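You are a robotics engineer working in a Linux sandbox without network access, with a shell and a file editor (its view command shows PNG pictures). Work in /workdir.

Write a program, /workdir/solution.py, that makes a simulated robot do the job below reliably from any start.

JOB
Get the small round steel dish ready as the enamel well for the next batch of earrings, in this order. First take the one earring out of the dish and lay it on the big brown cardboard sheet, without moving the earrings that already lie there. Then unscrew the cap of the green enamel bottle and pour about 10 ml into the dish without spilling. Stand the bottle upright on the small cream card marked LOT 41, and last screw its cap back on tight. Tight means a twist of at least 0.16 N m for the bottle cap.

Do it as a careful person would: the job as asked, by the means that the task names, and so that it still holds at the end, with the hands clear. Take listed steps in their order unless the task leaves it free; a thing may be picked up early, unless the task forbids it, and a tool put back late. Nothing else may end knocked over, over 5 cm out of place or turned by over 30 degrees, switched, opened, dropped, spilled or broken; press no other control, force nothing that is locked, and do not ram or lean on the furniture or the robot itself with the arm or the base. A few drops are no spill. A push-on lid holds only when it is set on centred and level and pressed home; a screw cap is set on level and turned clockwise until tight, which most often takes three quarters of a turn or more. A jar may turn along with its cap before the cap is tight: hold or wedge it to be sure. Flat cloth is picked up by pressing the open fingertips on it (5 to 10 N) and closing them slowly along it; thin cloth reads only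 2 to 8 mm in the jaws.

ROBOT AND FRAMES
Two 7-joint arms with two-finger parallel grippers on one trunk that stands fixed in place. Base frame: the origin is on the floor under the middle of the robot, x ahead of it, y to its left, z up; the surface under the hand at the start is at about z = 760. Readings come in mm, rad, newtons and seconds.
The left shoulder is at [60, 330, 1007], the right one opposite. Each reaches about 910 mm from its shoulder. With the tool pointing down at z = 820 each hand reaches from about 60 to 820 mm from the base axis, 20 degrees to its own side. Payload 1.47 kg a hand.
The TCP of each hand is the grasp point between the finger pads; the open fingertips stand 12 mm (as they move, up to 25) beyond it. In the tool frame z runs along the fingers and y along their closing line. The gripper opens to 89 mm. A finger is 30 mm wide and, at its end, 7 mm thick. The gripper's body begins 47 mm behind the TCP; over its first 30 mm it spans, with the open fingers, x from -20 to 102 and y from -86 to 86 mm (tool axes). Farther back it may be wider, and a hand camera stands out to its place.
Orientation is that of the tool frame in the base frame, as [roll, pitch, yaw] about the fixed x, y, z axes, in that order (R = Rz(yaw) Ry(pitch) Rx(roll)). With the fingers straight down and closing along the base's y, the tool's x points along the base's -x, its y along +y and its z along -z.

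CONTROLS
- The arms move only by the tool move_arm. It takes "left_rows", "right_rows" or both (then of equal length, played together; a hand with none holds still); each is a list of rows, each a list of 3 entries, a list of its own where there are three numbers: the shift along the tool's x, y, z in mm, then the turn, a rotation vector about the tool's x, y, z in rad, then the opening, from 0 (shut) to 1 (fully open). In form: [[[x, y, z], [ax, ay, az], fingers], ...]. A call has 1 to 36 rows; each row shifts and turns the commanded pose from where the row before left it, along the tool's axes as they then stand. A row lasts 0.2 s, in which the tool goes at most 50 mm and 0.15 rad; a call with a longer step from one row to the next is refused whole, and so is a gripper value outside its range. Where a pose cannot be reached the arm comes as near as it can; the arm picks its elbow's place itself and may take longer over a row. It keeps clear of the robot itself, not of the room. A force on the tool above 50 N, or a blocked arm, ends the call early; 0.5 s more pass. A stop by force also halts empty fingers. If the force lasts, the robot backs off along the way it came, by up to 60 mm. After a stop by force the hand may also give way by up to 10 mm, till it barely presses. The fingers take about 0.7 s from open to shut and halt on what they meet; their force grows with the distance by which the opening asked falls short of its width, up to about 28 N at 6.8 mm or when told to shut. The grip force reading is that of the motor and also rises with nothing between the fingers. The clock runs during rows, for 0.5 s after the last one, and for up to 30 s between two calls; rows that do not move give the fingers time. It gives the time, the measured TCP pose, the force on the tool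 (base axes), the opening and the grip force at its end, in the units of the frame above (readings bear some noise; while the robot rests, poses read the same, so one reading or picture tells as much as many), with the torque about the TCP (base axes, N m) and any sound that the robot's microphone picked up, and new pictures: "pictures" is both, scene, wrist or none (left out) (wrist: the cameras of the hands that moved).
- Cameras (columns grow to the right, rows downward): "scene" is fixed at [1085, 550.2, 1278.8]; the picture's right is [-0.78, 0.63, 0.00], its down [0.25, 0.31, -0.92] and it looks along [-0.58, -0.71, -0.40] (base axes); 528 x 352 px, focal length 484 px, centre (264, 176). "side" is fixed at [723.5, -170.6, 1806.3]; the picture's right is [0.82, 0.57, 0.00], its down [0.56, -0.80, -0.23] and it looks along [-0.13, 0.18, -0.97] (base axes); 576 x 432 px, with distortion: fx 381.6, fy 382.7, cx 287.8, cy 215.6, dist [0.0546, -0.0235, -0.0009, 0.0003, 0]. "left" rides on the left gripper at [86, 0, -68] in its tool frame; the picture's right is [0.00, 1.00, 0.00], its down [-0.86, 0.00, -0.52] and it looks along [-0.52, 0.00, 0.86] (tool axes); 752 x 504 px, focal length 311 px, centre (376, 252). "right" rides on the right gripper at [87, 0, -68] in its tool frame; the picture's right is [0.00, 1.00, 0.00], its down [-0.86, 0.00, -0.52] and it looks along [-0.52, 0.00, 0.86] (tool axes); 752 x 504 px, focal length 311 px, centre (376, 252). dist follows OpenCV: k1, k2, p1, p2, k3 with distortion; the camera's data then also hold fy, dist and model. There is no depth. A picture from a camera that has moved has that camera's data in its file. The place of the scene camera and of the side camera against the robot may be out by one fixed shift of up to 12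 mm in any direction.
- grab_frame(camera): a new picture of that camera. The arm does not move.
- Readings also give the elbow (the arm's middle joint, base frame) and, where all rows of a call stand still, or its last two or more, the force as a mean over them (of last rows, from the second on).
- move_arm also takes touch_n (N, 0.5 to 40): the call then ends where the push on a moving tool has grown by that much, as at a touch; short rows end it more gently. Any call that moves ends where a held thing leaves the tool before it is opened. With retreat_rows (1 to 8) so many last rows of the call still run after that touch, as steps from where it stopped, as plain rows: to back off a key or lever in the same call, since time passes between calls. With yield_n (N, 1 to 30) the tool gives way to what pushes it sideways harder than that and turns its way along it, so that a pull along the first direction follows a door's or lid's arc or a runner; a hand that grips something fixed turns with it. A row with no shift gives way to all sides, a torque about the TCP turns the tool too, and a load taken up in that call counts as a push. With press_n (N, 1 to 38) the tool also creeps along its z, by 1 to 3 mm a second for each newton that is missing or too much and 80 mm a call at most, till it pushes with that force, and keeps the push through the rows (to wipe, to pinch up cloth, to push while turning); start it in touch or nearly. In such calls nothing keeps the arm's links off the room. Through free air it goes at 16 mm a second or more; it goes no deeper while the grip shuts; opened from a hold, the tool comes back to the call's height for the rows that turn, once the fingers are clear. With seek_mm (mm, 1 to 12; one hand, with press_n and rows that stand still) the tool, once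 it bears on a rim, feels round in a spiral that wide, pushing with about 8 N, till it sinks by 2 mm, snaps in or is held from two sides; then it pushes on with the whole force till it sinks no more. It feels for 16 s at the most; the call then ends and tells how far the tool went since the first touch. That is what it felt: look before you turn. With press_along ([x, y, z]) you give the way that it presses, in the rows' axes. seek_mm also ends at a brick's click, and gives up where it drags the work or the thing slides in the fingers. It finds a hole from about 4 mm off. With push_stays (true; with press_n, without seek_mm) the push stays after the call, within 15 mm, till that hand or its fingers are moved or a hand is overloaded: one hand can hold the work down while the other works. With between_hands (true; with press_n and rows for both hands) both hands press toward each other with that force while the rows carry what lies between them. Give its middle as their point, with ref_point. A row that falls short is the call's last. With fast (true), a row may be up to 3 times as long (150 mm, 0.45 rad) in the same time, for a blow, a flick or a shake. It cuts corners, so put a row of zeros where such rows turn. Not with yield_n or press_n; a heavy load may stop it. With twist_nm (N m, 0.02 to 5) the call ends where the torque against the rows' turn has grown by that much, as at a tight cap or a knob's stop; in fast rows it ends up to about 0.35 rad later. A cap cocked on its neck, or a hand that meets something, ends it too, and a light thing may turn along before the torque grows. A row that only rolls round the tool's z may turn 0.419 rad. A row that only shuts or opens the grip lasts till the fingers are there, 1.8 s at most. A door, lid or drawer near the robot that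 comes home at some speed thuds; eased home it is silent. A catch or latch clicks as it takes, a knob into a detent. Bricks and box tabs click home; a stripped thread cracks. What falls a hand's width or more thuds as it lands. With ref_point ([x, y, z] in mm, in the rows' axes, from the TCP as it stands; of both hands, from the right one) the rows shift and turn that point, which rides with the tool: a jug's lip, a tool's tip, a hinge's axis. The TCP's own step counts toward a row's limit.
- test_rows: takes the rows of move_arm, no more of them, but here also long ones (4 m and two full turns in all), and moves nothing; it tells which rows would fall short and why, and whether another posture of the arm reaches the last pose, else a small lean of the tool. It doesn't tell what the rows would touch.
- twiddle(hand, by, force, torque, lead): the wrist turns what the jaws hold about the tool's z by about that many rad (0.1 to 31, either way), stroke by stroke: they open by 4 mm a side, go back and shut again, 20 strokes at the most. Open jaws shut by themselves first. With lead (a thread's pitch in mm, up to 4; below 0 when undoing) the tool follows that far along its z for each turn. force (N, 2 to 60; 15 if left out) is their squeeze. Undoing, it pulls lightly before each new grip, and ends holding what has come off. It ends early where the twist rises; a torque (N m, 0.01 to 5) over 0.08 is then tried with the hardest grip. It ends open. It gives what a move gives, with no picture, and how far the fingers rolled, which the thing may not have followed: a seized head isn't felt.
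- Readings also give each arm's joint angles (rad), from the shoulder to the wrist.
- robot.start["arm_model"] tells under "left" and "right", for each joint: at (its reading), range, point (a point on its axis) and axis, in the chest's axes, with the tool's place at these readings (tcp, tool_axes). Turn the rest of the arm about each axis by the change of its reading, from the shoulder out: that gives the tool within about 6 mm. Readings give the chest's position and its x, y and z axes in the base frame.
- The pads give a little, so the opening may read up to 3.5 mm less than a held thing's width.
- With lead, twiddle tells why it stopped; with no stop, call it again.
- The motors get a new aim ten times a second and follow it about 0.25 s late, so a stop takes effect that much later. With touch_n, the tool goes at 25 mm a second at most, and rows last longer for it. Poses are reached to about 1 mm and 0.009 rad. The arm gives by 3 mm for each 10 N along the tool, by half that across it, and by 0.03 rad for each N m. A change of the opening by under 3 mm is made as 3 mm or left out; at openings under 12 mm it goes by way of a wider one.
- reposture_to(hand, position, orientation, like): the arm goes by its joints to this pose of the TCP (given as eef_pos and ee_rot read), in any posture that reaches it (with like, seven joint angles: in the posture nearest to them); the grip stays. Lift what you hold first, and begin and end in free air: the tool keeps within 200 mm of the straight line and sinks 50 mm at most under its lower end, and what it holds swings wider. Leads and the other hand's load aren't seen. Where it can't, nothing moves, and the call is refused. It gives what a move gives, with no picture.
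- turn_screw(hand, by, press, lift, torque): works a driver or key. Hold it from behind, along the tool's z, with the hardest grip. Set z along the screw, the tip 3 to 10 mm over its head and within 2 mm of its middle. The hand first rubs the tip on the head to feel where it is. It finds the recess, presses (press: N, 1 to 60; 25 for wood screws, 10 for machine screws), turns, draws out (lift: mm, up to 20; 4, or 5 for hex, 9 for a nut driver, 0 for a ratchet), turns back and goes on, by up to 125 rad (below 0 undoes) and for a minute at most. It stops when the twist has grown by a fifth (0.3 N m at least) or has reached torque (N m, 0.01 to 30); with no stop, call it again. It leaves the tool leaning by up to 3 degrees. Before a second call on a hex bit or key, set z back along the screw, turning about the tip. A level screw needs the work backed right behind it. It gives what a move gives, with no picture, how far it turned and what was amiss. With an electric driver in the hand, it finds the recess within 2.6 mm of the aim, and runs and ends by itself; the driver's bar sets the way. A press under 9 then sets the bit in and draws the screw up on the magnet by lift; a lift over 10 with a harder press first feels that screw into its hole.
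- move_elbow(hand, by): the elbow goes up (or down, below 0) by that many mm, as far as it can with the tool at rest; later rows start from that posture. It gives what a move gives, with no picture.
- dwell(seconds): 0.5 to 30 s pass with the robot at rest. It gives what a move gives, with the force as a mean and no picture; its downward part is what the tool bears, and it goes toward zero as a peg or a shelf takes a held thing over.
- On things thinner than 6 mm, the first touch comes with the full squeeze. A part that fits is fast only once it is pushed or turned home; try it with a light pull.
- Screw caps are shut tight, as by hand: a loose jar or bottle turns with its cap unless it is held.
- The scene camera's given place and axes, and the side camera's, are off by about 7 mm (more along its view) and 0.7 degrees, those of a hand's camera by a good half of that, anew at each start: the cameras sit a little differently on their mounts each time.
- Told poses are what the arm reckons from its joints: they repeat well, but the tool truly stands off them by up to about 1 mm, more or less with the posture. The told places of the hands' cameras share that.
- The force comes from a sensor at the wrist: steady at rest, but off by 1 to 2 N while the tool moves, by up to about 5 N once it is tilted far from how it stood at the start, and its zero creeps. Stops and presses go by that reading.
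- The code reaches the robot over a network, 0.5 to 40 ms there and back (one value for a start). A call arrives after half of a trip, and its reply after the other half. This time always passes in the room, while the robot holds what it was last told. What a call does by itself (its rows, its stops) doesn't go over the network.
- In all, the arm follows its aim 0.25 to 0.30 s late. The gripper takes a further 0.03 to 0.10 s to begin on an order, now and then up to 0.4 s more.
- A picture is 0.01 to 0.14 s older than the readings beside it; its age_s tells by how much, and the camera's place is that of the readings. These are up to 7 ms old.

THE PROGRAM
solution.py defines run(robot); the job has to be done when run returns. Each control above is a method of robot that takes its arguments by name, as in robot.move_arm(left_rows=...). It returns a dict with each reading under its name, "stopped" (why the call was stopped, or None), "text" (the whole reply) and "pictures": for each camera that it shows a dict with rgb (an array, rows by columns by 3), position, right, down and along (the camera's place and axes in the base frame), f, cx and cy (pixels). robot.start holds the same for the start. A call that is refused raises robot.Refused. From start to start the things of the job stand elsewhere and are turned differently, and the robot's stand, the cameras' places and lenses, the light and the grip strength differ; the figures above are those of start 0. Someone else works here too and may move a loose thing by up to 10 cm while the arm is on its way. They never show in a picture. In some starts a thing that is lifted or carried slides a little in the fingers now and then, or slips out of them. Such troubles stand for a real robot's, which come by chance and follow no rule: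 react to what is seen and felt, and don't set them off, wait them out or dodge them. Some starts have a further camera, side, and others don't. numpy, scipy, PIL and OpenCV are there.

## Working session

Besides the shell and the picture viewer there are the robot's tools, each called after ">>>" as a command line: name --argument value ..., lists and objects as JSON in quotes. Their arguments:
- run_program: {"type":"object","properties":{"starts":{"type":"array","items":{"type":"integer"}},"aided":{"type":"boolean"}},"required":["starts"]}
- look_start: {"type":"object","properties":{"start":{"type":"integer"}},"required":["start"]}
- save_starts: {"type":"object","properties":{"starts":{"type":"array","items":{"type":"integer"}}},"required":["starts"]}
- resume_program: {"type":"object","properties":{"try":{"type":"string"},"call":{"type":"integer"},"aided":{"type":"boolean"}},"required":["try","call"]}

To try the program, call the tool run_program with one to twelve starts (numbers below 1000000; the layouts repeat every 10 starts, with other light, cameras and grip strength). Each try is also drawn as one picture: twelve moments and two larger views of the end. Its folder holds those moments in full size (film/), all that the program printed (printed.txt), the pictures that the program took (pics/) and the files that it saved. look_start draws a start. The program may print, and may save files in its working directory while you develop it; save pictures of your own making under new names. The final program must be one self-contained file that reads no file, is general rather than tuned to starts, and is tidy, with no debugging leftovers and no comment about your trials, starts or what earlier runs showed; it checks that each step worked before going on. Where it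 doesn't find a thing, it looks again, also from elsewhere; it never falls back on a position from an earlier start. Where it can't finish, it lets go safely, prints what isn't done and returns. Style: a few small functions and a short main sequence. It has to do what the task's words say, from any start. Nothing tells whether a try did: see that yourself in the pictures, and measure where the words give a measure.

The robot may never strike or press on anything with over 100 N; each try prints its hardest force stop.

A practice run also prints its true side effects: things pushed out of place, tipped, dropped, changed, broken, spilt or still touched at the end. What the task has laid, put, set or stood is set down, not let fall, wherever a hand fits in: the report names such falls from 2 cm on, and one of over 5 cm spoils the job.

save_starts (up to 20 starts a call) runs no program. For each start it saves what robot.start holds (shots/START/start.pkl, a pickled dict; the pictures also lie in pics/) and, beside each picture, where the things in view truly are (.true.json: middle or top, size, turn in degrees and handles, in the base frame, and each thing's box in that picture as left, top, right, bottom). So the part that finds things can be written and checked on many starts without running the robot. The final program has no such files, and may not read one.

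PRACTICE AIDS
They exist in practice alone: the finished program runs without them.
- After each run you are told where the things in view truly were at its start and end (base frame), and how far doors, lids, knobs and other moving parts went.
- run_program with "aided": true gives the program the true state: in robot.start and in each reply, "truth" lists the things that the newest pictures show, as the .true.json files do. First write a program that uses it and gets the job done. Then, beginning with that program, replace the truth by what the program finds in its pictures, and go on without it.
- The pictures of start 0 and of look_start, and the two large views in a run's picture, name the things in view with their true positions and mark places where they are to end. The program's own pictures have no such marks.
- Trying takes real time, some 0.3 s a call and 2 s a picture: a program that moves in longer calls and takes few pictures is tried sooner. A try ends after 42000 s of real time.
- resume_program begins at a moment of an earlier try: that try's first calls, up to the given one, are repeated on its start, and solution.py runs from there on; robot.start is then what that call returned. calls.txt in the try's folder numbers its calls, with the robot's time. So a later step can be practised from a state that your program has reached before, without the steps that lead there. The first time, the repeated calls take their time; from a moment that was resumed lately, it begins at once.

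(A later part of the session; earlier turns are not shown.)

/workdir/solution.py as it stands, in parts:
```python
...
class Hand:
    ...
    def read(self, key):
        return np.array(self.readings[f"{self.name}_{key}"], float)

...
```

```bash
cd /workdir && cat src/4_job.py
```

```text
REST_POSTURE = {"left": [0.57, -0.51, -0.38, 2.25, -0.18, 1.38, -2.87], "right": [1.13, -0.51, -0.44, 2.03, -0.21, 1.58, -2.4]}
LEVEL_POSTURE = [0.5, 0.6, -0.4, 2.4, 1.8, 1.7, -2.9]
LEVEL = 84  # the right hand's tilt while the bottle in it is upright
GRIP_HEIGHT, GRIP_SHORT = 51, 9  # where its TCP then is: above the bottle's foot, short of its axis
FOOT = attitude(0, LEVEL).T @ [GRIP_SHORT, 0, -GRIP_HEIGHT]
LIP = attitude(0, LEVEL).T @ [GRIP_SHORT + 10, 0, 92 - GRIP_HEIGHT]
AXIS = attitude(0, LEVEL).T @ UP
PADS = 12 * UP
ASIDE = np.array([380.0, 170.0, TABLE])  # where the left hand waits with the cap
ROOMY = np.array([370.0, -170.0, TABLE])  # where the left hand has room to stand a fallen thing up
BACK = np.array([440.0, -330.0, 930.0])  # where the right hand waits
OUTLOOKS = ((0, 0, 0, 0), (0, 0, 0, 130), (-90, 90, -25, 170), (90, 90, 15, 170), (90, -90, -25, 170), (-90, -90, 15, 170))
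STROKE = 76
BRINK = 66  # tipped this far, the bottle does not yet run and the camera sees past it into the dish
WANTED_ML = 10.0
AFTERFLOW_ML = 0.5  # what still runs out while the bottle tips back
TIGHT_NM = 0.2


def persist(tries, step, *args):
    """Runs a step, and again from its beginning as long as it meets trouble."""
    for remaining in reversed(range(tries)):
        try:
            return step(*args)
        except Trouble as trouble:
            note('!! TROUBLE',step.__name__,trouble)
            if not remaining:
                raise


def locate(hand, find, name, az, tilt, distance, height=0):
    """Looks for a thing where it last was, then from farther off and from other sides."""
    guess = hand.where[name]
    for x, y, turn, farther in OUTLOOKS:
        found = find(hand.look_at(guess + [x, y, height], az + turn, tilt, distance + farther), guess)
        if found is not None:
            return found
    raise Trouble(f"the {name} is not to be seen")


def park(hand, az):
    hand.rise(950)
    hand.go([380, 290 * hand.side, 1000], az, 0)


def free_place(where):
    """A bare place where both hands reach well, with room for the right wrist short of the bench's raised end."""
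    places = [np.array([450, max(y, where["dish"][1] - 85), TABLE]) for y in (-150, -80, 0, 70)]
    return max(places, key=lambda place: min(apart(place, where["card"]) - 100, apart(place, where["dish"]) - 120, 0))


def set_down(hand, place, hang, az=None, tilt=None):
    """Carries a thing that hangs up to hang below the fingertips over all else, and lets it go once it rests."""
    height = TABLE + hang + (120 if apart(hand.tips, place) > 40 else 25)
    hand.go(at(hand.tips, height), point=TIPS, step=20)
    hand.reach(at(place, height), az, None, TIPS, step=25)
    hand.reach(at(place, TABLE + hang + 20), None, tilt, TIPS)
    if not hand.holds or not hand.touch_down(hang + 25, 2) or not hand.holds:
        raise Trouble(f"the {hand.cargo} slipped")
    hand.grip(50)
    hand.rise(930)


def survey(hand, stations, middle):
    """Looks over the bench and learns from it how the camera is mounted and tinted."""
    pictures = [hand.look_at(at(xy, TABLE), az, tilt, distance).picture for xy, az, tilt, distance in stations]
    hand.tint = bench_tint(pictures)
    hand.mount = fit_mount(pictures, hand.tint, middle)
    return [View(picture, hand.mount, hand.tint) for picture in pictures]


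def first_sight(views, find, middle):
    return next((found for view in views if (found := find(view, middle)) is not None), middle)


def look_around(left, right):
    for hand in (left, right):
        hand.gap = 24
        park(hand, None)
        hand.reposture(hand.pos, 180, 0, REST_POSTURE[hand.name])
    middle = np.array([560.0, 100, TABLE])
    views = survey(left, (((470, 120), 190, 0, 310), ((560, 60), 270, 35, 310), ((670, 130), 345, 25, 420)), middle)
    park(left, 340)
    left.where["bottle"] = first_sight(views[::-1], find_bottle, middle + [120, 50, 0])
    middle = np.array([560.0, -100, TABLE])
    views += survey(right, (((460, -110), 170, 0, 300), ((620, -130), 30, 15, 400), ((560, -60), 90, 35, 270)), middle)
    for name, find in (("dish", find_dish), ("card", find_card), ("sheet", find_free_spot)):
        right.where[name] = first_sight(views[::-1], find, middle)
    note('WHERE',right.where)


def look_at_earring(hand):
    """The earring's stone, the dish if it lies in that, and a close view from above."""
    hand.rise(835)
    az, _ = hand.lean_toward(hand.where["earring"])
    stone = locate(hand, find_stone, "earring", az, 15, 145)
    for _ in range(2):
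        hand.where["earring"], view = stone, hand.look_at(stone, az, 15, 145)
        dish = find_dish(view, stone, 70, 0.4)
        dish = dish if dish is not None and apart(dish, stone) < DISH_RADIUS else None
        stone = find_stone(view, at(stone, 2.5 + (TABLE if dish is None else DISH_FLOOR)))
        if stone is None:
            raise Trouble("the earring has moved")
        if apart(stone, hand.where["earring"]) < 20:
            break
    return stone, dish, view


def pinch_pose(stone, dish, view):
    """Where and how to pinch: across the earring's loop, or as near to that as the dish's wall allows."""
    middle, best = earring_pose(view, stone)
    if dish is None:
        return at(middle, TABLE), best
    spot = at(dish + (middle - dish) * 10 / max(apart(middle, dish), 10), DISH_FLOOR)
    bearings = range(best - 90, best + 90, 6)
    return spot, min(bearings, key=lambda az: (max(abs((middle - spot) @ heading(az + 90)), 3), abs(az - best)))


def pinch_earring(hand, stone, dish, view):
    """Closes the fingertips on the earring while they press on what it lies on."""
    spot, az = pinch_pose(stone, dish, view)
    hand.rise(835)
    hand.reach(at(spot, 832), (az + 80) % 180 - 80, 0)
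    again = find_stone(hand.look(), stone, 25, 0.02)
    if again is None or apart(again, stone) > 5:
        raise Trouble("the earring has moved")
    if hand.go(spot + TIPS + 6 * UP, step=5, touch_n=2.5) or not hand.touch_down(14, 1.5) or hand.tips[2] > spot[2] + 5:
        raise Trouble("the fingers did not come down beside the earring")
    hand.play([STILL] * 3, press_n=4)
    hand.cargo = "earring"
    hand.grip(0, press_n=4)
    hand.rise(826)
    if not hand.holds:
        raise Trouble("the fingers missed the earring")


def lay_earring(hand, spot):
    hand.reach(at(spot, SHEET_TOP + 36), *hand.lean_toward(spot), TIPS, step=30)
    if is_cardboard(hand.look().sample(grid(spot + 18 * heading(hand.angles[0]), 10, 1.0))).mean() < 0.8:
        raise Trouble("the sheet has moved")
    hand.go(at(spot, SHEET_TOP + 18), point=TIPS, step=5, touch_n=2.5)
    if not hand.touch_down(26, 1):
        raise Trouble("the earring did not reach the sheet")
    hand.go(hand.pos + 2 * UP)
    hand.grip(24)


def earring_is_laid(stone, dish, view):
    return dish is None and is_cardboard(view.sample(grid(stone, 14, 1.0))).mean() > 0.7


def carry_earring(hand):
    """One go at it, from wherever the earring is: done once it is seen lying on the cardboard."""
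    hand.rise(835)
    hand.gap = 0 if hand.holds else 24
    az, _ = hand.lean_toward(hand.where["sheet"])
    hand.where["sheet"] = spot = locate(hand, lambda view, _: find_free_spot(view, hand.where["dish"]), "sheet", az, 20, 230)
    if not hand.holds:
        sighting = look_at_earring(hand)
        if earring_is_laid(*sighting):
            return
        pinch_earring(hand, *sighting)
    lay_earring(hand, spot)
    if not earring_is_laid(*look_at_earring(hand)):
        raise Trouble("the earring is not on the sheet")


def move_earring(left, right):
    right.where["dish"] = dish = locate(right, find_dish, "dish", 45, 15, 220)
    right.where["earring"] = at(dish, DISH_FLOOR + 2.5)
    persist(9, carry_earring, right)


def take_off_bench(hand, name, middle, az, tilt):
    """Takes a low thing with the very ends of the fingers."""
    hand.gap = 56
    hand.reach(at(middle, TABLE + 130), az, tilt, TIPS, step=30)
    if not hand.go(at(middle, TABLE + 40), point=TIPS, step=5, touch_n=2):
        hand.touch_down(50, 2)
    hand.go(hand.pos + UP)
    hand.take(name, 21, 30 if name == "cap" else 38)


def turn_up(hand, name, middle, az):
    """Brings a fallen thing nearer, and turns its side toward az to the top if the arm reaches for that."""
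    out, lean = hand.lean_toward(middle)
    if hand.lean_toward(middle + 90 * heading(az))[1] < 10:
        take_off_bench(hand, name, middle, az, -20)
        set_down(hand, ROOMY, 50, 305, 70)
    else:
        take_off_bench(hand, name, middle, out + np.clip((az - out + 90) % 180 - 90, -40, 40), lean + 10)
        set_down(hand, ROOMY, 50, 305)


def find_upright(hand, find, name, length):
    """The foot of the bottle or the cap, which is first turned upright if it has fallen over."""
    for _ in range(6):
        hand.gap = 42
        hand.rise(930)
        az, tilt = hand.lean_toward(hand.where[name])
        foot, top = locate(hand, find, name, az, max(tilt, 35), 260, 60)
        hand.where[name] = middle = at(foot + top * length / 2, TABLE)
        if top[2] > 0:
            return foot
        turn_up(hand, name, middle, hand.bearing(middle - hand.where["bottle"] if top[2] else top))
    raise Trouble(f"the {name} does not stay upright")


def take_by_cap(hand, foot):
    az, tilt = hand.lean_toward(foot)
    tilt = max(tilt, 10)
    for back, leeway in ((55, 12), (22, 6)):
        hand.reach(at(foot, TABLE + 90 + back / 5) - back * attitude(az, tilt)[:, 2], az, tilt, PADS)
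        seen = find_bottle(hand.look(), foot)
        if seen is None or apart(seen, foot) > leeway:
            hand.go(hand.pos - 40 * hand.axes[:, 2])
            raise Trouble("the bottle has moved")
        foot = seen
    if hand.go(at(foot, TABLE + 90), az, tilt, PADS, step=5, touch_n=4):
        raise Trouble("the fingers came down on the bottle")
    hand.take("bottle", 21, 33)


def fetch_bottle(hand):
    """Stands the closed bottle where both hands can work on it."""
    place = free_place(hand.where)
    if not hand.holds:
        foot = find_upright(hand, find_green, "bottle", 95)
        if apart(foot, place) > 30:
            take_by_cap(hand, foot)
    if hand.holds:
        set_down(hand, place, 85)
    hand.go(at(place + [0, 130, 0], 990), 420, 0)


def free_side(place, dish):
    """The bearing on which the level right hand comes to a place clear of the dish."""
    def room(az):
        return min(apart(place - behind * heading(az), dish) for behind in range(0, 260, 20))
    return max((80, 70, 55, 95), key=lambda az: min(room(az), 100))


def foot_of(hand):
    return hand.pos + hand.axes @ (FOOT - hand.sag * AXIS)


def see_sag(hand):
    hand.sag = find_sag(hand.look(), hand.pos + hand.axes @ FOOT, hand.axes @ AXIS)
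    note('   SAG',hand.sag)


def step_back(hand):
    hand.grip(70)
    hand.go(hand.pos - 60 * hand.axes[:, 2] + 15 * UP)


def stand_back(hand):
    """Takes the level right hand out of the left one's way."""
    step_back(hand)
    hand.rise(920)
    hand.go(BACK, 80, LEVEL)


def hold_bottle(hand, shape):
    """Takes the standing bottle round its body, unless the hand has it already."""
    if hand.holds:
        return
    step_back(hand)
    az = free_side(hand.where["bottle"], hand.where["dish"])
    foot = locate(hand, lambda view, near: find_bottle(view, near, shape), "bottle", az, 65, 230, 55)
    az = free_side(foot, hand.where["dish"])
    for short, leeway in ((75, 12), (30, 6)):
        hand.where["bottle"] = foot
        hand.reach(foot - short * heading(az), az, LEVEL, FOOT)
        foot = find_bottle(hand.look(), foot, shape)
        if foot is None or apart(foot, hand.where["bottle"]) > leeway:
            raise Trouble("the bottle has moved")
    hand.reach(foot, az, LEVEL, FOOT, step=10)
    hand.take("bottle", 27, 36)


def hand_over_bottle(left, right):
    stand_back(right)
    persist(5, fetch_bottle, left)
    persist(2, hold_bottle, right, CAPPED)


def come_over_neck(left, right, side):
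    """Brings the left hand over the bottle that the right one holds, turned to one side of its stroke."""
    foot = foot_of(right)
    left.rise(925)
    left.reach(at(foot, 930), right.angles[0] + 360 + side * STROKE / 2, 0, step=30)
    left.reach(foot + 134 * UP)
    return foot


def resists_pull(left):
    return left.go(left.pos + 9 * UP, step=1, touch_n=4)


def unscrew(left, right):
    """Turns the cap stroke by stroke, until it follows a light pull or the fingers find the neck bare."""
    left.gap = 36
    foot = come_over_neck(left, right, -1)
    az = left.angles[0]
    if left.go(foot + 106 * UP, step=5, touch_n=5):
        raise Trouble("the fingers came down on the cap")
    for stroke in range(12):
        height = 106 + 0.8 * min(stroke, 4)
        left.take("cap", 17, 31)
        if left.read("opening") < 23.5:
            left.grip(36)
            return left.rise(925)
        left.go(foot + (height + 1) * UP, az + STROKE, 0)
        if stroke >= 3 and not resists_pull(left):
            return left.rise(925)
        left.grip(36)
        left.go(foot + (height + 0.8) * UP, az, 0)
    raise Trouble("the cap does not come off")


def open_bottle(left, right):
    for name, find in (("dish", find_dish), ("card", find_card)):
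        right.where[name] = locate(right, find, name, 70, 25, 260)
    right.go(BACK + [0, 60, 30], 80, 60)
    right.reposture(BACK + [0, 60, -15], 80, LEVEL, LEVEL_POSTURE)
    persist(3, hand_over_bottle, left, right)
    persist(3, unscrew, left, right)
    persist(2, left.go, (left.pos + at(ASIDE, 880)) / 2, 430, 0)
    persist(2, left.go, at(ASIDE, 830))


def carry_bottle(hand, place):
    """Carries the open bottle upright and just clear of the bench, by a lane beside the dish."""
    x, lane = foot_of(hand)[0], hand.where["dish"][1] - 80
    hand.rise(TABLE + GRIP_HEIGHT + 18)
    for xy in ((x, lane), (place[0], lane), place):
        see_sag(hand)
        hand.reach(at(xy, TABLE + 18), free_side(place, hand.where["dish"]), LEVEL, FOOT - hand.sag * AXIS)


def tip(hand, dish, angle, turn=7):
    """Tips the bottle by angle from upright, with its lip low over the dish and its body clear of the rim."""
    slant = np.radians(np.clip(angle, 40, 100))
    height = max(DISH_RIM + 8 + 46 / np.tan(slant) + 6 / np.sin(slant), DISH_RIM + 16)
    hand.go(at(dish + [0, 5, 0], height), 90, LEVEL - angle, LIP - hand.sag * AXIS, step=20, turn=turn)


def gauge(hand, dish):
    view = hand.look()
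    seen = find_dish(view, dish, 70, 0.28)
    if seen is None or apart(seen, dish) > 12:
        raise Trouble("the dish has moved")
    return enamel_in(view, seen, shadow(view, UNCAPPED, foot_of(hand), hand.axes @ AXIS))


def pour_portion(hand):
    """Tips the bottle little by little while it watches the puddle, and tips it back in time."""
    persist(3, hold_bottle, hand, UNCAPPED)
    carry_bottle(hand, hand.where["dish"] - [0, 80, 0])
    hand.where["dish"] = dish = locate(hand, find_dish, "dish", 90, 45, 220)
    see_sag(hand)
    tip(hand, dish, 45)
    try:
        angle, growth = BRINK, 0
        tip(hand, dish, angle)
        poured = gauge(hand, dish)
        while poured + 0.5 * growth < WANTED_ML - AFTERFLOW_ML and angle < 130:
            if growth < 0.2:
                angle += 2 if poured < 0.5 else 1
                tip(hand, dish, angle)
            else:
                time.sleep(0.25)
            before, poured = poured, gauge(hand, dish)
            growth = poured - before
            note('   ANGLE',angle,'ml',round(poured,1))
        tip(hand, dish, BRINK, turn=8.4)
        hand.play([STILL] * 5)
        poured = gauge(hand, dish)
        note('POURED',poured)
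    finally:
        tip(hand, dish, 45)
    if poured < WANTED_ML - 2:
        raise Trouble(f"only {poured:.0f} ml are in the dish")


def pour(left, right):
    persist(4, pour_portion, right)


def stand_bottle(hand, place):
    carry_bottle(hand, place)
    if not hand.touch_down(40, 2):
        raise Trouble("the bottle did not come to stand")
    step_back(hand)


def set_on_card(hand):
    """Stands the bottle on the card, sees that it stands there and takes hold of it again."""
    persist(3, hold_bottle, hand, UNCAPPED)
    stand_bottle(hand, hand.where["card"])
    hand.where["card"] = card = locate(hand, find_card, "card", hand.angles[0], 55, 250)
    persist(3, hold_bottle, hand, UNCAPPED)
    if apart(foot_of(hand), card) > 22:
        raise Trouble("the bottle does not stand on the card")


def stand_on_card(left, right):
    persist(4, set_on_card, right)


def pick_up_cap(hand):
    if hand.holds:
        set_down(hand, ROOMY, 50)
    cap = find_upright(hand, find_cap, "cap", 0)
    take_off_bench(hand, "cap", cap, hand.bearing(cap - hand.where["bottle"]), 0)
    hand.rise(925)


def start_cap(left, right):
    """Sets the cap on the neck and turns it till the thread holds it; a lost cap is first picked up again."""
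    if not left.holds:
        stand_back(right)
        persist(4, pick_up_cap, left)
    if not right.holds:
        left.go(at(ASIDE, 925), 430, 0)
        persist(3, hold_bottle, right, UNCAPPED)
    foot = come_over_neck(left, right, 1)
    left.touch_down(32, 2)
    note('   touch',left.pos[2]-foot[2])
    if not left.holds:
        raise Trouble("the cap slipped")
    left.play([STILL] * 3, press_n=4, seek_mm=5)
    note('   seated',left.pos[2]-foot[2])
    left.roll(STROKE, 10, press_n=3, twist_nm=TIGHT_NM)
    if not resists_pull(left):
        raise Trouble("the thread does not take the cap")


def tighten(left, right):
    """Turns the started cap stroke by stroke until it is tight; tells how far that was."""
    az, turned = right.angles[0] + 360 + STROKE / 2, 0
    for _ in range(12):
        left.grip(36)
        left.go(at(left.pos, foot_of(right)[2] + 108), az, 0)
        left.take("cap", 23.5, 31)
        idle = left.read("moment")[2]
        left.roll(STROKE, 10, press_n=3, twist_nm=TIGHT_NM + 0.05)
        turned += az - left.angles[0]
        twist = idle - left.read("moment")[2]
        note('   turned',turned,'twist',twist,'z',left.pos[2]-foot_of(right)[2])
        if twist >= TIGHT_NM:
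            left.grip(36)
            return turned
    raise Trouble("the cap does not get tight")


def screw_on(left, right):
    persist(5, start_cap, left, right)
    if tighten(left, right) < STROKE:
        unscrew(left, right)
        raise Trouble("the cap sat askew")


def close_bottle(left, right):
    persist(2, screw_on, left, right)
    park(left, 420)
    step_back(right)
    if apart(locate(right, find_bottle, "bottle", right.angles[0], 55, 280, 40), right.where["card"]) > 28:
        raise Trouble("the bottle has left the card")


def let_go(hand):
    """Sets down whatever the hand still holds, and lifts it clear."""
    by_its_body = hand.holds and hand.name == "right" and hand.cargo == "bottle"
    if by_its_body and foot_of(hand)[2] < TABLE + 5:
        step_back(hand)
    elif by_its_body:
        stand_bottle(hand, hand.where["card"])
    elif hand.holds:
        set_down(hand, ASIDE if hand.name == "left" else ROOMY, 85)
    hand.rise(950)


STEPS = (
    ("find the things", look_around),
    ("lay the earring on the sheet", move_earring),
    ("open the green bottle", open_bottle),
    ("pour 10 ml into the dish", pour),
    ("stand the bottle on the card", stand_on_card),
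    ("screw the cap on tight", close_bottle),
)


def run(robot):
    readings, where = dict(robot.start), {}
    left, right = Hand(robot, "left", readings, where), Hand(robot, "right", readings, where)
    for i, (_, step) in enumerate(STEPS):
        try:
            note('=====',step.__name__)
            step(left, right)
            pickle.dump((where,left.mount,left.tint,right.mount,right.tint,left.gap,right.gap),open(f'state{i}.pkl','wb'))
        except (Trouble, robot.Refused) as trouble:
            for hand in (left, right):
                with suppress(Trouble, robot.Refused):
                    persist(2, let_go, hand)
            print(f"Not done: {', '.join(name for name, _ in STEPS[i:])} ({trouble}).")
            return
    print("Done.")
```

```bash
cd /workdir && cp solution.py old/final_e.py && python -c "import ast;ast.parse(open('solution.py').read())" && grep -n "note(\|pickle\|open(" solution.py; sed -n 1,330p solution.py
```

```text
"""Readies the steel dish as an enamel well: earring out, 10 ml in, bottle capped on its card.

Lengths are in mm and angles in degrees, in the base frame. A hand's attitude is (az, tilt):
the fingers lean by tilt from straight down toward the bearing az, with the camera on that side.
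"""
import time
from contextlib import suppress
from functools import cached_property

import cv2
import numpy as np
from scipy.optimize import least_squares, minimize
from scipy.spatial.transform import Rotation

TABLE, SHEET_TOP, DISH_FLOOR, DISH_RIM = 760.0, 763.5, 767.5, 787.0
DISH_RADIUS = 41.3
CARD_SIDES = (90, 130)
BODY = ((0, 15.0), (2, 16.2), (60, 16.2), (73, 11.5))  # (height, radius) along the bottle
CAPPED = (BODY, ((75, 13.2), (95, 13.2)))
UNCAPPED = (BODY, ((75, 13.3), (77, 13.3)), ((75, 10.3), (92, 10.3)))
CAP = (((0, 13.2), (14, 13.2)),)
TIP = 25.3  # how far the nearly shut fingertips stand beyond the TCP
FULL_OPENING = 88.8
SHOULDER = np.array([60.0, 330.0])
CAMERA = np.array([87.0, 0.0, -68.0])
UP = np.array([0.0, 0.0, 1.0])
TIPS = TIP * UP
CIRCLE = Rotation.from_euler("z", np.arange(0, 360, 12)[:, None], degrees=True).apply([1, 0, 0])
STILL = (np.zeros(3), np.zeros(3))


class Trouble(Exception):
    """A step could not be finished."""


def attitude(az, tilt):
    return Rotation.from_euler("ZY", [az, -tilt], degrees=True).as_matrix() @ np.diag([1.0, -1, -1])


def heading(az):
    return np.array([np.cos(np.radians(az)), np.sin(np.radians(az)), 0.0])


def at(xy, z):
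    return np.array([xy[0], xy[1], z], float)


def apart(a, b):
    return float(np.linalg.norm(np.subtract(a[:2], b[:2])))


def grid(centre, half, cell):
    """Points of a level square, x along the columns and y along the rows."""
    steps = np.arange(-half, half + cell / 2, cell)
    x, y = np.meshgrid(steps, steps)
    return np.dstack([x, y, 0 * x]) + centre


def blur(image, sigma):
    return cv2.GaussianBlur(image, (0, 0), sigma)


class View:
    """A picture of a hand's camera, corrected for the error of its mount and for its colour cast."""

    def __init__(self, picture, mount=np.zeros(6), tint=np.ones(3)):
        self.picture, self.tint = picture, tint
        told = np.column_stack([picture[key] for key in ("right", "down", "along")])
        self.axes = told @ Rotation.from_rotvec(mount[3:] / 1000).as_matrix()
        self.origin = picture["position"] + told @ mount[:3]
        self.f, self.centre = picture["f"], np.array([picture["cx"], picture["cy"]]) - 0.5

    @cached_property
    def rgb(self):
        return (self.picture["rgb"] / self.tint).astype(np.float32)

    def pixels(self, points):
        local = (points - self.origin) @ self.axes
        return self.f * local[..., :2] / np.maximum(local[..., 2:], 1) + self.centre

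    def points(self, pixels, z):
        flat = (pixels - self.centre) / self.f
        rays = np.concatenate([flat, np.ones_like(flat[..., :1])], -1) @ self.axes.T
        return self.origin + rays * (z - self.origin[2]) / rays[..., 2:]

    def sample(self, points, image=None):
        """The colours seen at a grid of points, or what an image of the same size holds there."""
        return cv2.remap(self.rgb if image is None else image, self.pixels(points).astype(np.float32), None, cv2.INTER_LINEAR)


class Hand:
    """One arm with its gripper and its camera. Both hands share the newest readings and where things last were."""

    def __init__(self, robot, name, readings, where):
        self.robot, self.name, self.readings, self.where = robot, name, readings, where
        self.side, self.least_az = (1, 150) if name == "left" else (-1, -150)
        self.gap, self.cargo, self.sag = FULL_OPENING, None, 0
        self.mount, self.tint = np.zeros(6), np.ones(3)

    def read(self, key):
        return np.array(self.readings[f"{self.name}_{key}"], float)

    @property
    def pos(self):
        return self.read("eef_pos")

    @property
    def axes(self):
        return Rotation.from_euler("xyz", self.read("ee_rot")).as_matrix()

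    @property
    def tips(self):
        return self.pos + self.axes @ TIPS

    @property
    def angles(self):
        _, y, z = self.axes.T
        az = (np.degrees(np.arctan2(y[0], -y[1])) - self.least_az) % 360 + self.least_az
        return az, np.degrees(np.arctan2(z @ heading(az), -z[2]))

    @property
    def holds(self):
        return self.gap == 0 and self.read("opening") >= 0.4

    def bearing(self, way):
        """The az along a level way, or as near to it as the wrist turns."""
        return self.least_az + np.clip((np.degrees(np.arctan2(way[1], way[0])) - self.least_az + 12) % 360 - 12, 5, 330)

    def lean_toward(self, place):
        """An attitude in which the hand reaches the place: the farther, the more it leans."""
        way = place[:2] - SHOULDER * [1, self.side]
        return self.bearing(way), np.interp(np.linalg.norm(way), [660, 700, 780, 840, 880], [0, 15, 30, 42, 55])

    def play(self, rows, **options):
        """Runs the rows. With options, tells whether they stopped the hand; without, a stop is trouble."""
        for i in range(0, len(rows), 36):
            part = [[list(map(float, shift)), list(map(float, turn)), self.gap / FULL_OPENING] for shift, turn in rows[i:i + 36]]
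            held, reply = self.holds, self.robot.move_arm(**{f"{self.name}_rows": part}, pictures="none", **options)
            self.readings.update(reply)
            if held:
                self.where[self.cargo] = at(self.tips, TABLE)
            if reply["stopped"] and not options:
                raise Trouble(reply["stopped"])
            if reply["stopped"]:
                return True
        return False

    def go(self, pos=None, az=None, tilt=None, point=np.zeros(3), step=35, turn=7.5, **options):
        """Moves a point of the tool (the TCP if none is given) in a line to pos."""
        p, R = self.pos, self.axes
        start = np.r_[p + R @ point, self.angles]
        goal = np.r_[start[:3] if pos is None else pos, start[3] if az is None else az, start[4] if tilt is None else tilt]
        way = goal - start
        count = int(np.ceil(max(np.linalg.norm(way[:3]) / step, np.hypot(*way[3:]) / turn, 0.5)))
        rows = []
        for share in np.arange(1, count + 1) / count:
            here = start + share * way
            S = attitude(*here[3:])
            q = here[:3] - S @ point
            rows.append((R.T @ (q - p), Rotation.from_matrix(R.T @ S).as_rotvec()))
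            p, R = q, S
        return self.play(rows, **options)

    def reach(self, pos, az=None, tilt=None, point=np.zeros(3), step=20):
        """A move that has to arrive."""
        self.go(pos, az, tilt, point, step)
        if np.linalg.norm(self.pos + self.axes @ point - pos) > 8:
            raise Trouble(f"the {self.name} hand cannot reach {np.round(pos)}")

    def touch_down(self, depth, force):
        """Sinks slowly by up to depth; tells whether it met something."""
        return self.go(self.pos - depth * UP, step=1.5, touch_n=force)

    def rise(self, z):
        if self.pos[2] < z:
            self.go(at(self.pos, z), step=20)

    def roll(self, angle, turn, **options):
        """Turns about the fingers' axis, clockwise as seen from the wrist."""
        count = int(np.ceil(abs(angle) / turn))
        return self.play([(np.zeros(3), np.radians(angle / count) * UP)] * count, **options)

    def grip(self, gap, **options):
        self.gap = gap
        self.play([STILL], **options)
        return float(self.read("opening"))

    def take(self, name, least, most, **options):
        """Shuts the fingers on a thing, which then has to read between least and most wide."""
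        gap, self.cargo, self.sag = self.gap, name, 0
        if not least < self.grip(0, **options) < most:
            self.grip(gap)
            raise Trouble(f"the fingers missed the {name}")

    def reposture(self, pos, az, tilt, like):
        turn = Rotation.from_matrix(attitude(az, tilt)).as_euler("xyz")
        self.readings.update(self.robot.reposture_to(
            hand=self.name, position=list(map(float, pos)), orientation=list(map(float, turn)), like=like))

    def look(self):
        reply = self.robot.grab_frame(camera=self.name)
        return View(reply["pictures"][self.name], self.mount, self.tint)

    def look_at(self, target, az, tilt, distance):
        """Takes a picture with the target well clear of the fingers, once the arm has settled."""
        sight = attitude(az, tilt) @ [-0.3, 0, 0.954]
        self.go(target - distance * sight, az, tilt, point=CAMERA, step=30, turn=7)
        self.readings.update(self.robot.dwell(seconds=0.7))
        return self.look()


def bench_pattern(view, points):
    """The bench's fine pattern as seen from above, and where neither the fingers nor the sheet hide it."""
    colours = view.sample(points)
    u, v = np.moveaxis(view.pixels(points), -1, 0)
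    sheet = blur(is_cardboard(colours).astype(np.float32), 15) > 0.8
    clear = (u > 5) & (u < view.rgb.shape[1] - 5) & (v > 5) & (v < 270) & ~sheet
    return (blur(colours, 1.2) - blur(colours, 7)).mean(2), clear


def peak_offset(three):
    return (three[0] - three[2]) / (2 * (three[0] - 2 * three[1] + three[2]) - 1e-9)


def matching_pixels(first, second, centre, reach, size=20):
    """Pairs of pixels at which two views show the same spot of the bench, which they place less than reach apart."""
    points = grid(centre, 260, 1.0)
    (a, clear_a), (b, clear_b) = bench_pattern(first, points), bench_pattern(second, points)
    pairs, wide = [], size + reach
    for row in range(wide, len(points) - wide, 20):
        for col in range(wide, len(points) - wide, 20):
            patch = np.s_[row - size:row + size + 1, col - size:col + size + 1]
            if not (clear_a[patch].all() and clear_b[patch].all()):
                continue
            around = b[row - wide:row + wide + 1, col - wide:col + wide + 1]
            score = cv2.matchTemplate(around, a[patch], cv2.TM_CCOEFF_NORMED)
            y, x = np.unravel_index(score.argmax(), score.shape)
            if score[y, x] > 0.7 and 0 < min(x, y) and max(x, y) < 2 * reach:
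                shift = [x - reach + peak_offset(score[y, x - 1:x + 2]), y - reach + peak_offset(score[y - 1:y + 2, x]), 0]
                pairs.append((first.pixels(points[row, col]), second.pixels(points[row, col] + shift)))
    return np.reshape(pairs, (-1, 2, 2))


def fit_mount(pictures, tint, centre):
    """The shift (mm) and turn (mrad) of a camera on its mount that make its pictures of the bench agree."""
    spread = np.r_[3, 3, 5, 5, 5, 5, np.tile([0.6, 0.6, 0.6, 1.5, 1.5, 1.5], len(pictures))]
    errors = np.zeros(len(spread))  # the mount's, then the arm's own at each picture

    def views(errors):
        return [View(picture, errors[:6] + own, tint) for picture, own in zip(pictures, errors[6:].reshape(-1, 6))]

    def misfit(errors, pairs):
        seen = views(errors)
        gaps = [seen[j].pixels(seen[i].points(p[:, 0], TABLE)) - p[:, 1] for (i, j), p in pairs.items()]
        return np.r_[np.concatenate(gaps).ravel(), 1.5 * errors / spread]

    for reach in (18, 3, 2):
        seen = views(errors)
        pairs = {(i, j): matching_pixels(seen[i], seen[j], centre, reach) for i in range(len(seen)) for j in range(i)}
        errors = least_squares(misfit, errors, loss="soft_l1", f_scale=0.5, args=(pairs,)).x
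    return errors[:6]


def bench_tint(pictures):
    """The colour in which a camera shows the grey bench."""
    colours = np.concatenate([picture["rgb"][:270:4, ::4].reshape(-1, 3) for picture in pictures]) + 1.0
    return np.median(colours / colours.mean(1, keepdims=True), axis=0)


def outlines(mask, least_area):
    """The outlines of a mask's larger patches, the largest first."""
    found, _ = cv2.findContours(mask.astype(np.uint8), cv2.RETR_EXTERNAL, cv2.CHAIN_APPROX_SIMPLE)
    return sorted((c for c in found if cv2.contourArea(c) >= least_area), key=cv2.contourArea, reverse=True)


def best_point(points, score):
    return points[np.unravel_index(score.argmax(), score.shape)]


def find_dish(view, near, half=230, least=0.6):
    """The middle of the dish's rim: where the edges of the picture run round a circle of its size."""
    points = grid(at(near, DISH_RIM), half, 1.0)
    red, green, blue = np.moveaxis(np.log(view.sample(points) + 10), -1, 0)
    layers = (red + green + blue) / 3, 2 * (red - blue)
    edges = sum((cv2.Sobel(layer, -1, 1, 0) + 1j * cv2.Sobel(layer, -1, 0, 1)) ** 2 for layer in layers)
    edges /= abs(edges) + 0.05
    spoke = grid(np.zeros(3), 45, 1.0) @ [1, 1j, 0]
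    ring = np.exp(-(abs(spoke) - DISH_RADIUS) ** 2 + 2j * np.angle(spoke))
    score = sum(cv2.filter2D(part(edges).astype(float), -1, part(ring), borderType=cv2.BORDER_CONSTANT)
                for part in (np.real, np.imag)) / abs(ring).sum()
    return best_point(points, score) if score.max() > least else None


def find_card(view, near):
    """The middle of the bright rectangle of the card's size."""
    points = grid(at(near, TABLE), 280, 1.0)
    unprinted = cv2.morphologyEx(view.sample(points).mean(2), cv2.MORPH_CLOSE, np.ones((3, 3)))
    grey = cv2.morphologyEx(unprinted, cv2.MORPH_OPEN, np.ones((3, 3)))
    for level in range(230, 80, -10):
        for outline in outlines(grey > level, 0.5 * np.prod(CARD_SIDES)):
            middle, sides, _ = cv2.minAreaRect(outline)
            if np.abs(np.sort(sides) - CARD_SIDES).max() < 7:
                return points[0, 0] + at(middle, 0)
    return None


def is_cardboard(colours):
    red, green, blue = np.moveaxis(colours, -1, 0)
    return (red - blue > 0.12 * (red + blue) + 2) & (abs(2 * green - red - blue) < 0.55 * (red - blue))


def find_free_spot(view, near):
    """A place with bare cardboard all round it, close to near and in easy reach of the right hand."""
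    points = grid(at(near, SHEET_TOP), 330, 1.0)
    bare = cv2.medianBlur(is_cardboard(blur(view.sample(points), 1.0)).astype(np.uint8), 7)
    room = cv2.distanceTransform(np.pad(bare, 1), cv2.DIST_L2, 5)[1:-1, 1:-1]
    way, stretch = (np.linalg.norm(points - at(place, SHEET_TOP), axis=2) for place in (near, SHOULDER * [1, -1]))
    score = np.where(room >= 36, room.clip(0, 48) - 0.2 * way - 0.2 * (stretch - 670).clip(0), -np.inf)
    return best_point(points, score) if room.max() >= 36 else None


def find_stone(view, near, half=130, least=0.135):
    """The earring's green stone, the only small green speck about."""
    points = grid(near, half, 0.5)
    red, green, blue = np.moveaxis(blur(view.sample(points), 1.0), -1, 0)
    greenness = (green - np.maximum(red, blue)) / (green + 30)
    speck = greenness - cv2.morphologyEx(greenness.clip(0), cv2.MORPH_OPEN, np.ones((17, 17)))
    speck[blur((greenness > 0.1).astype(np.float32), 14) > 0.15] = 0
    return best_point(points, speck) if speck.max() > least else None
```

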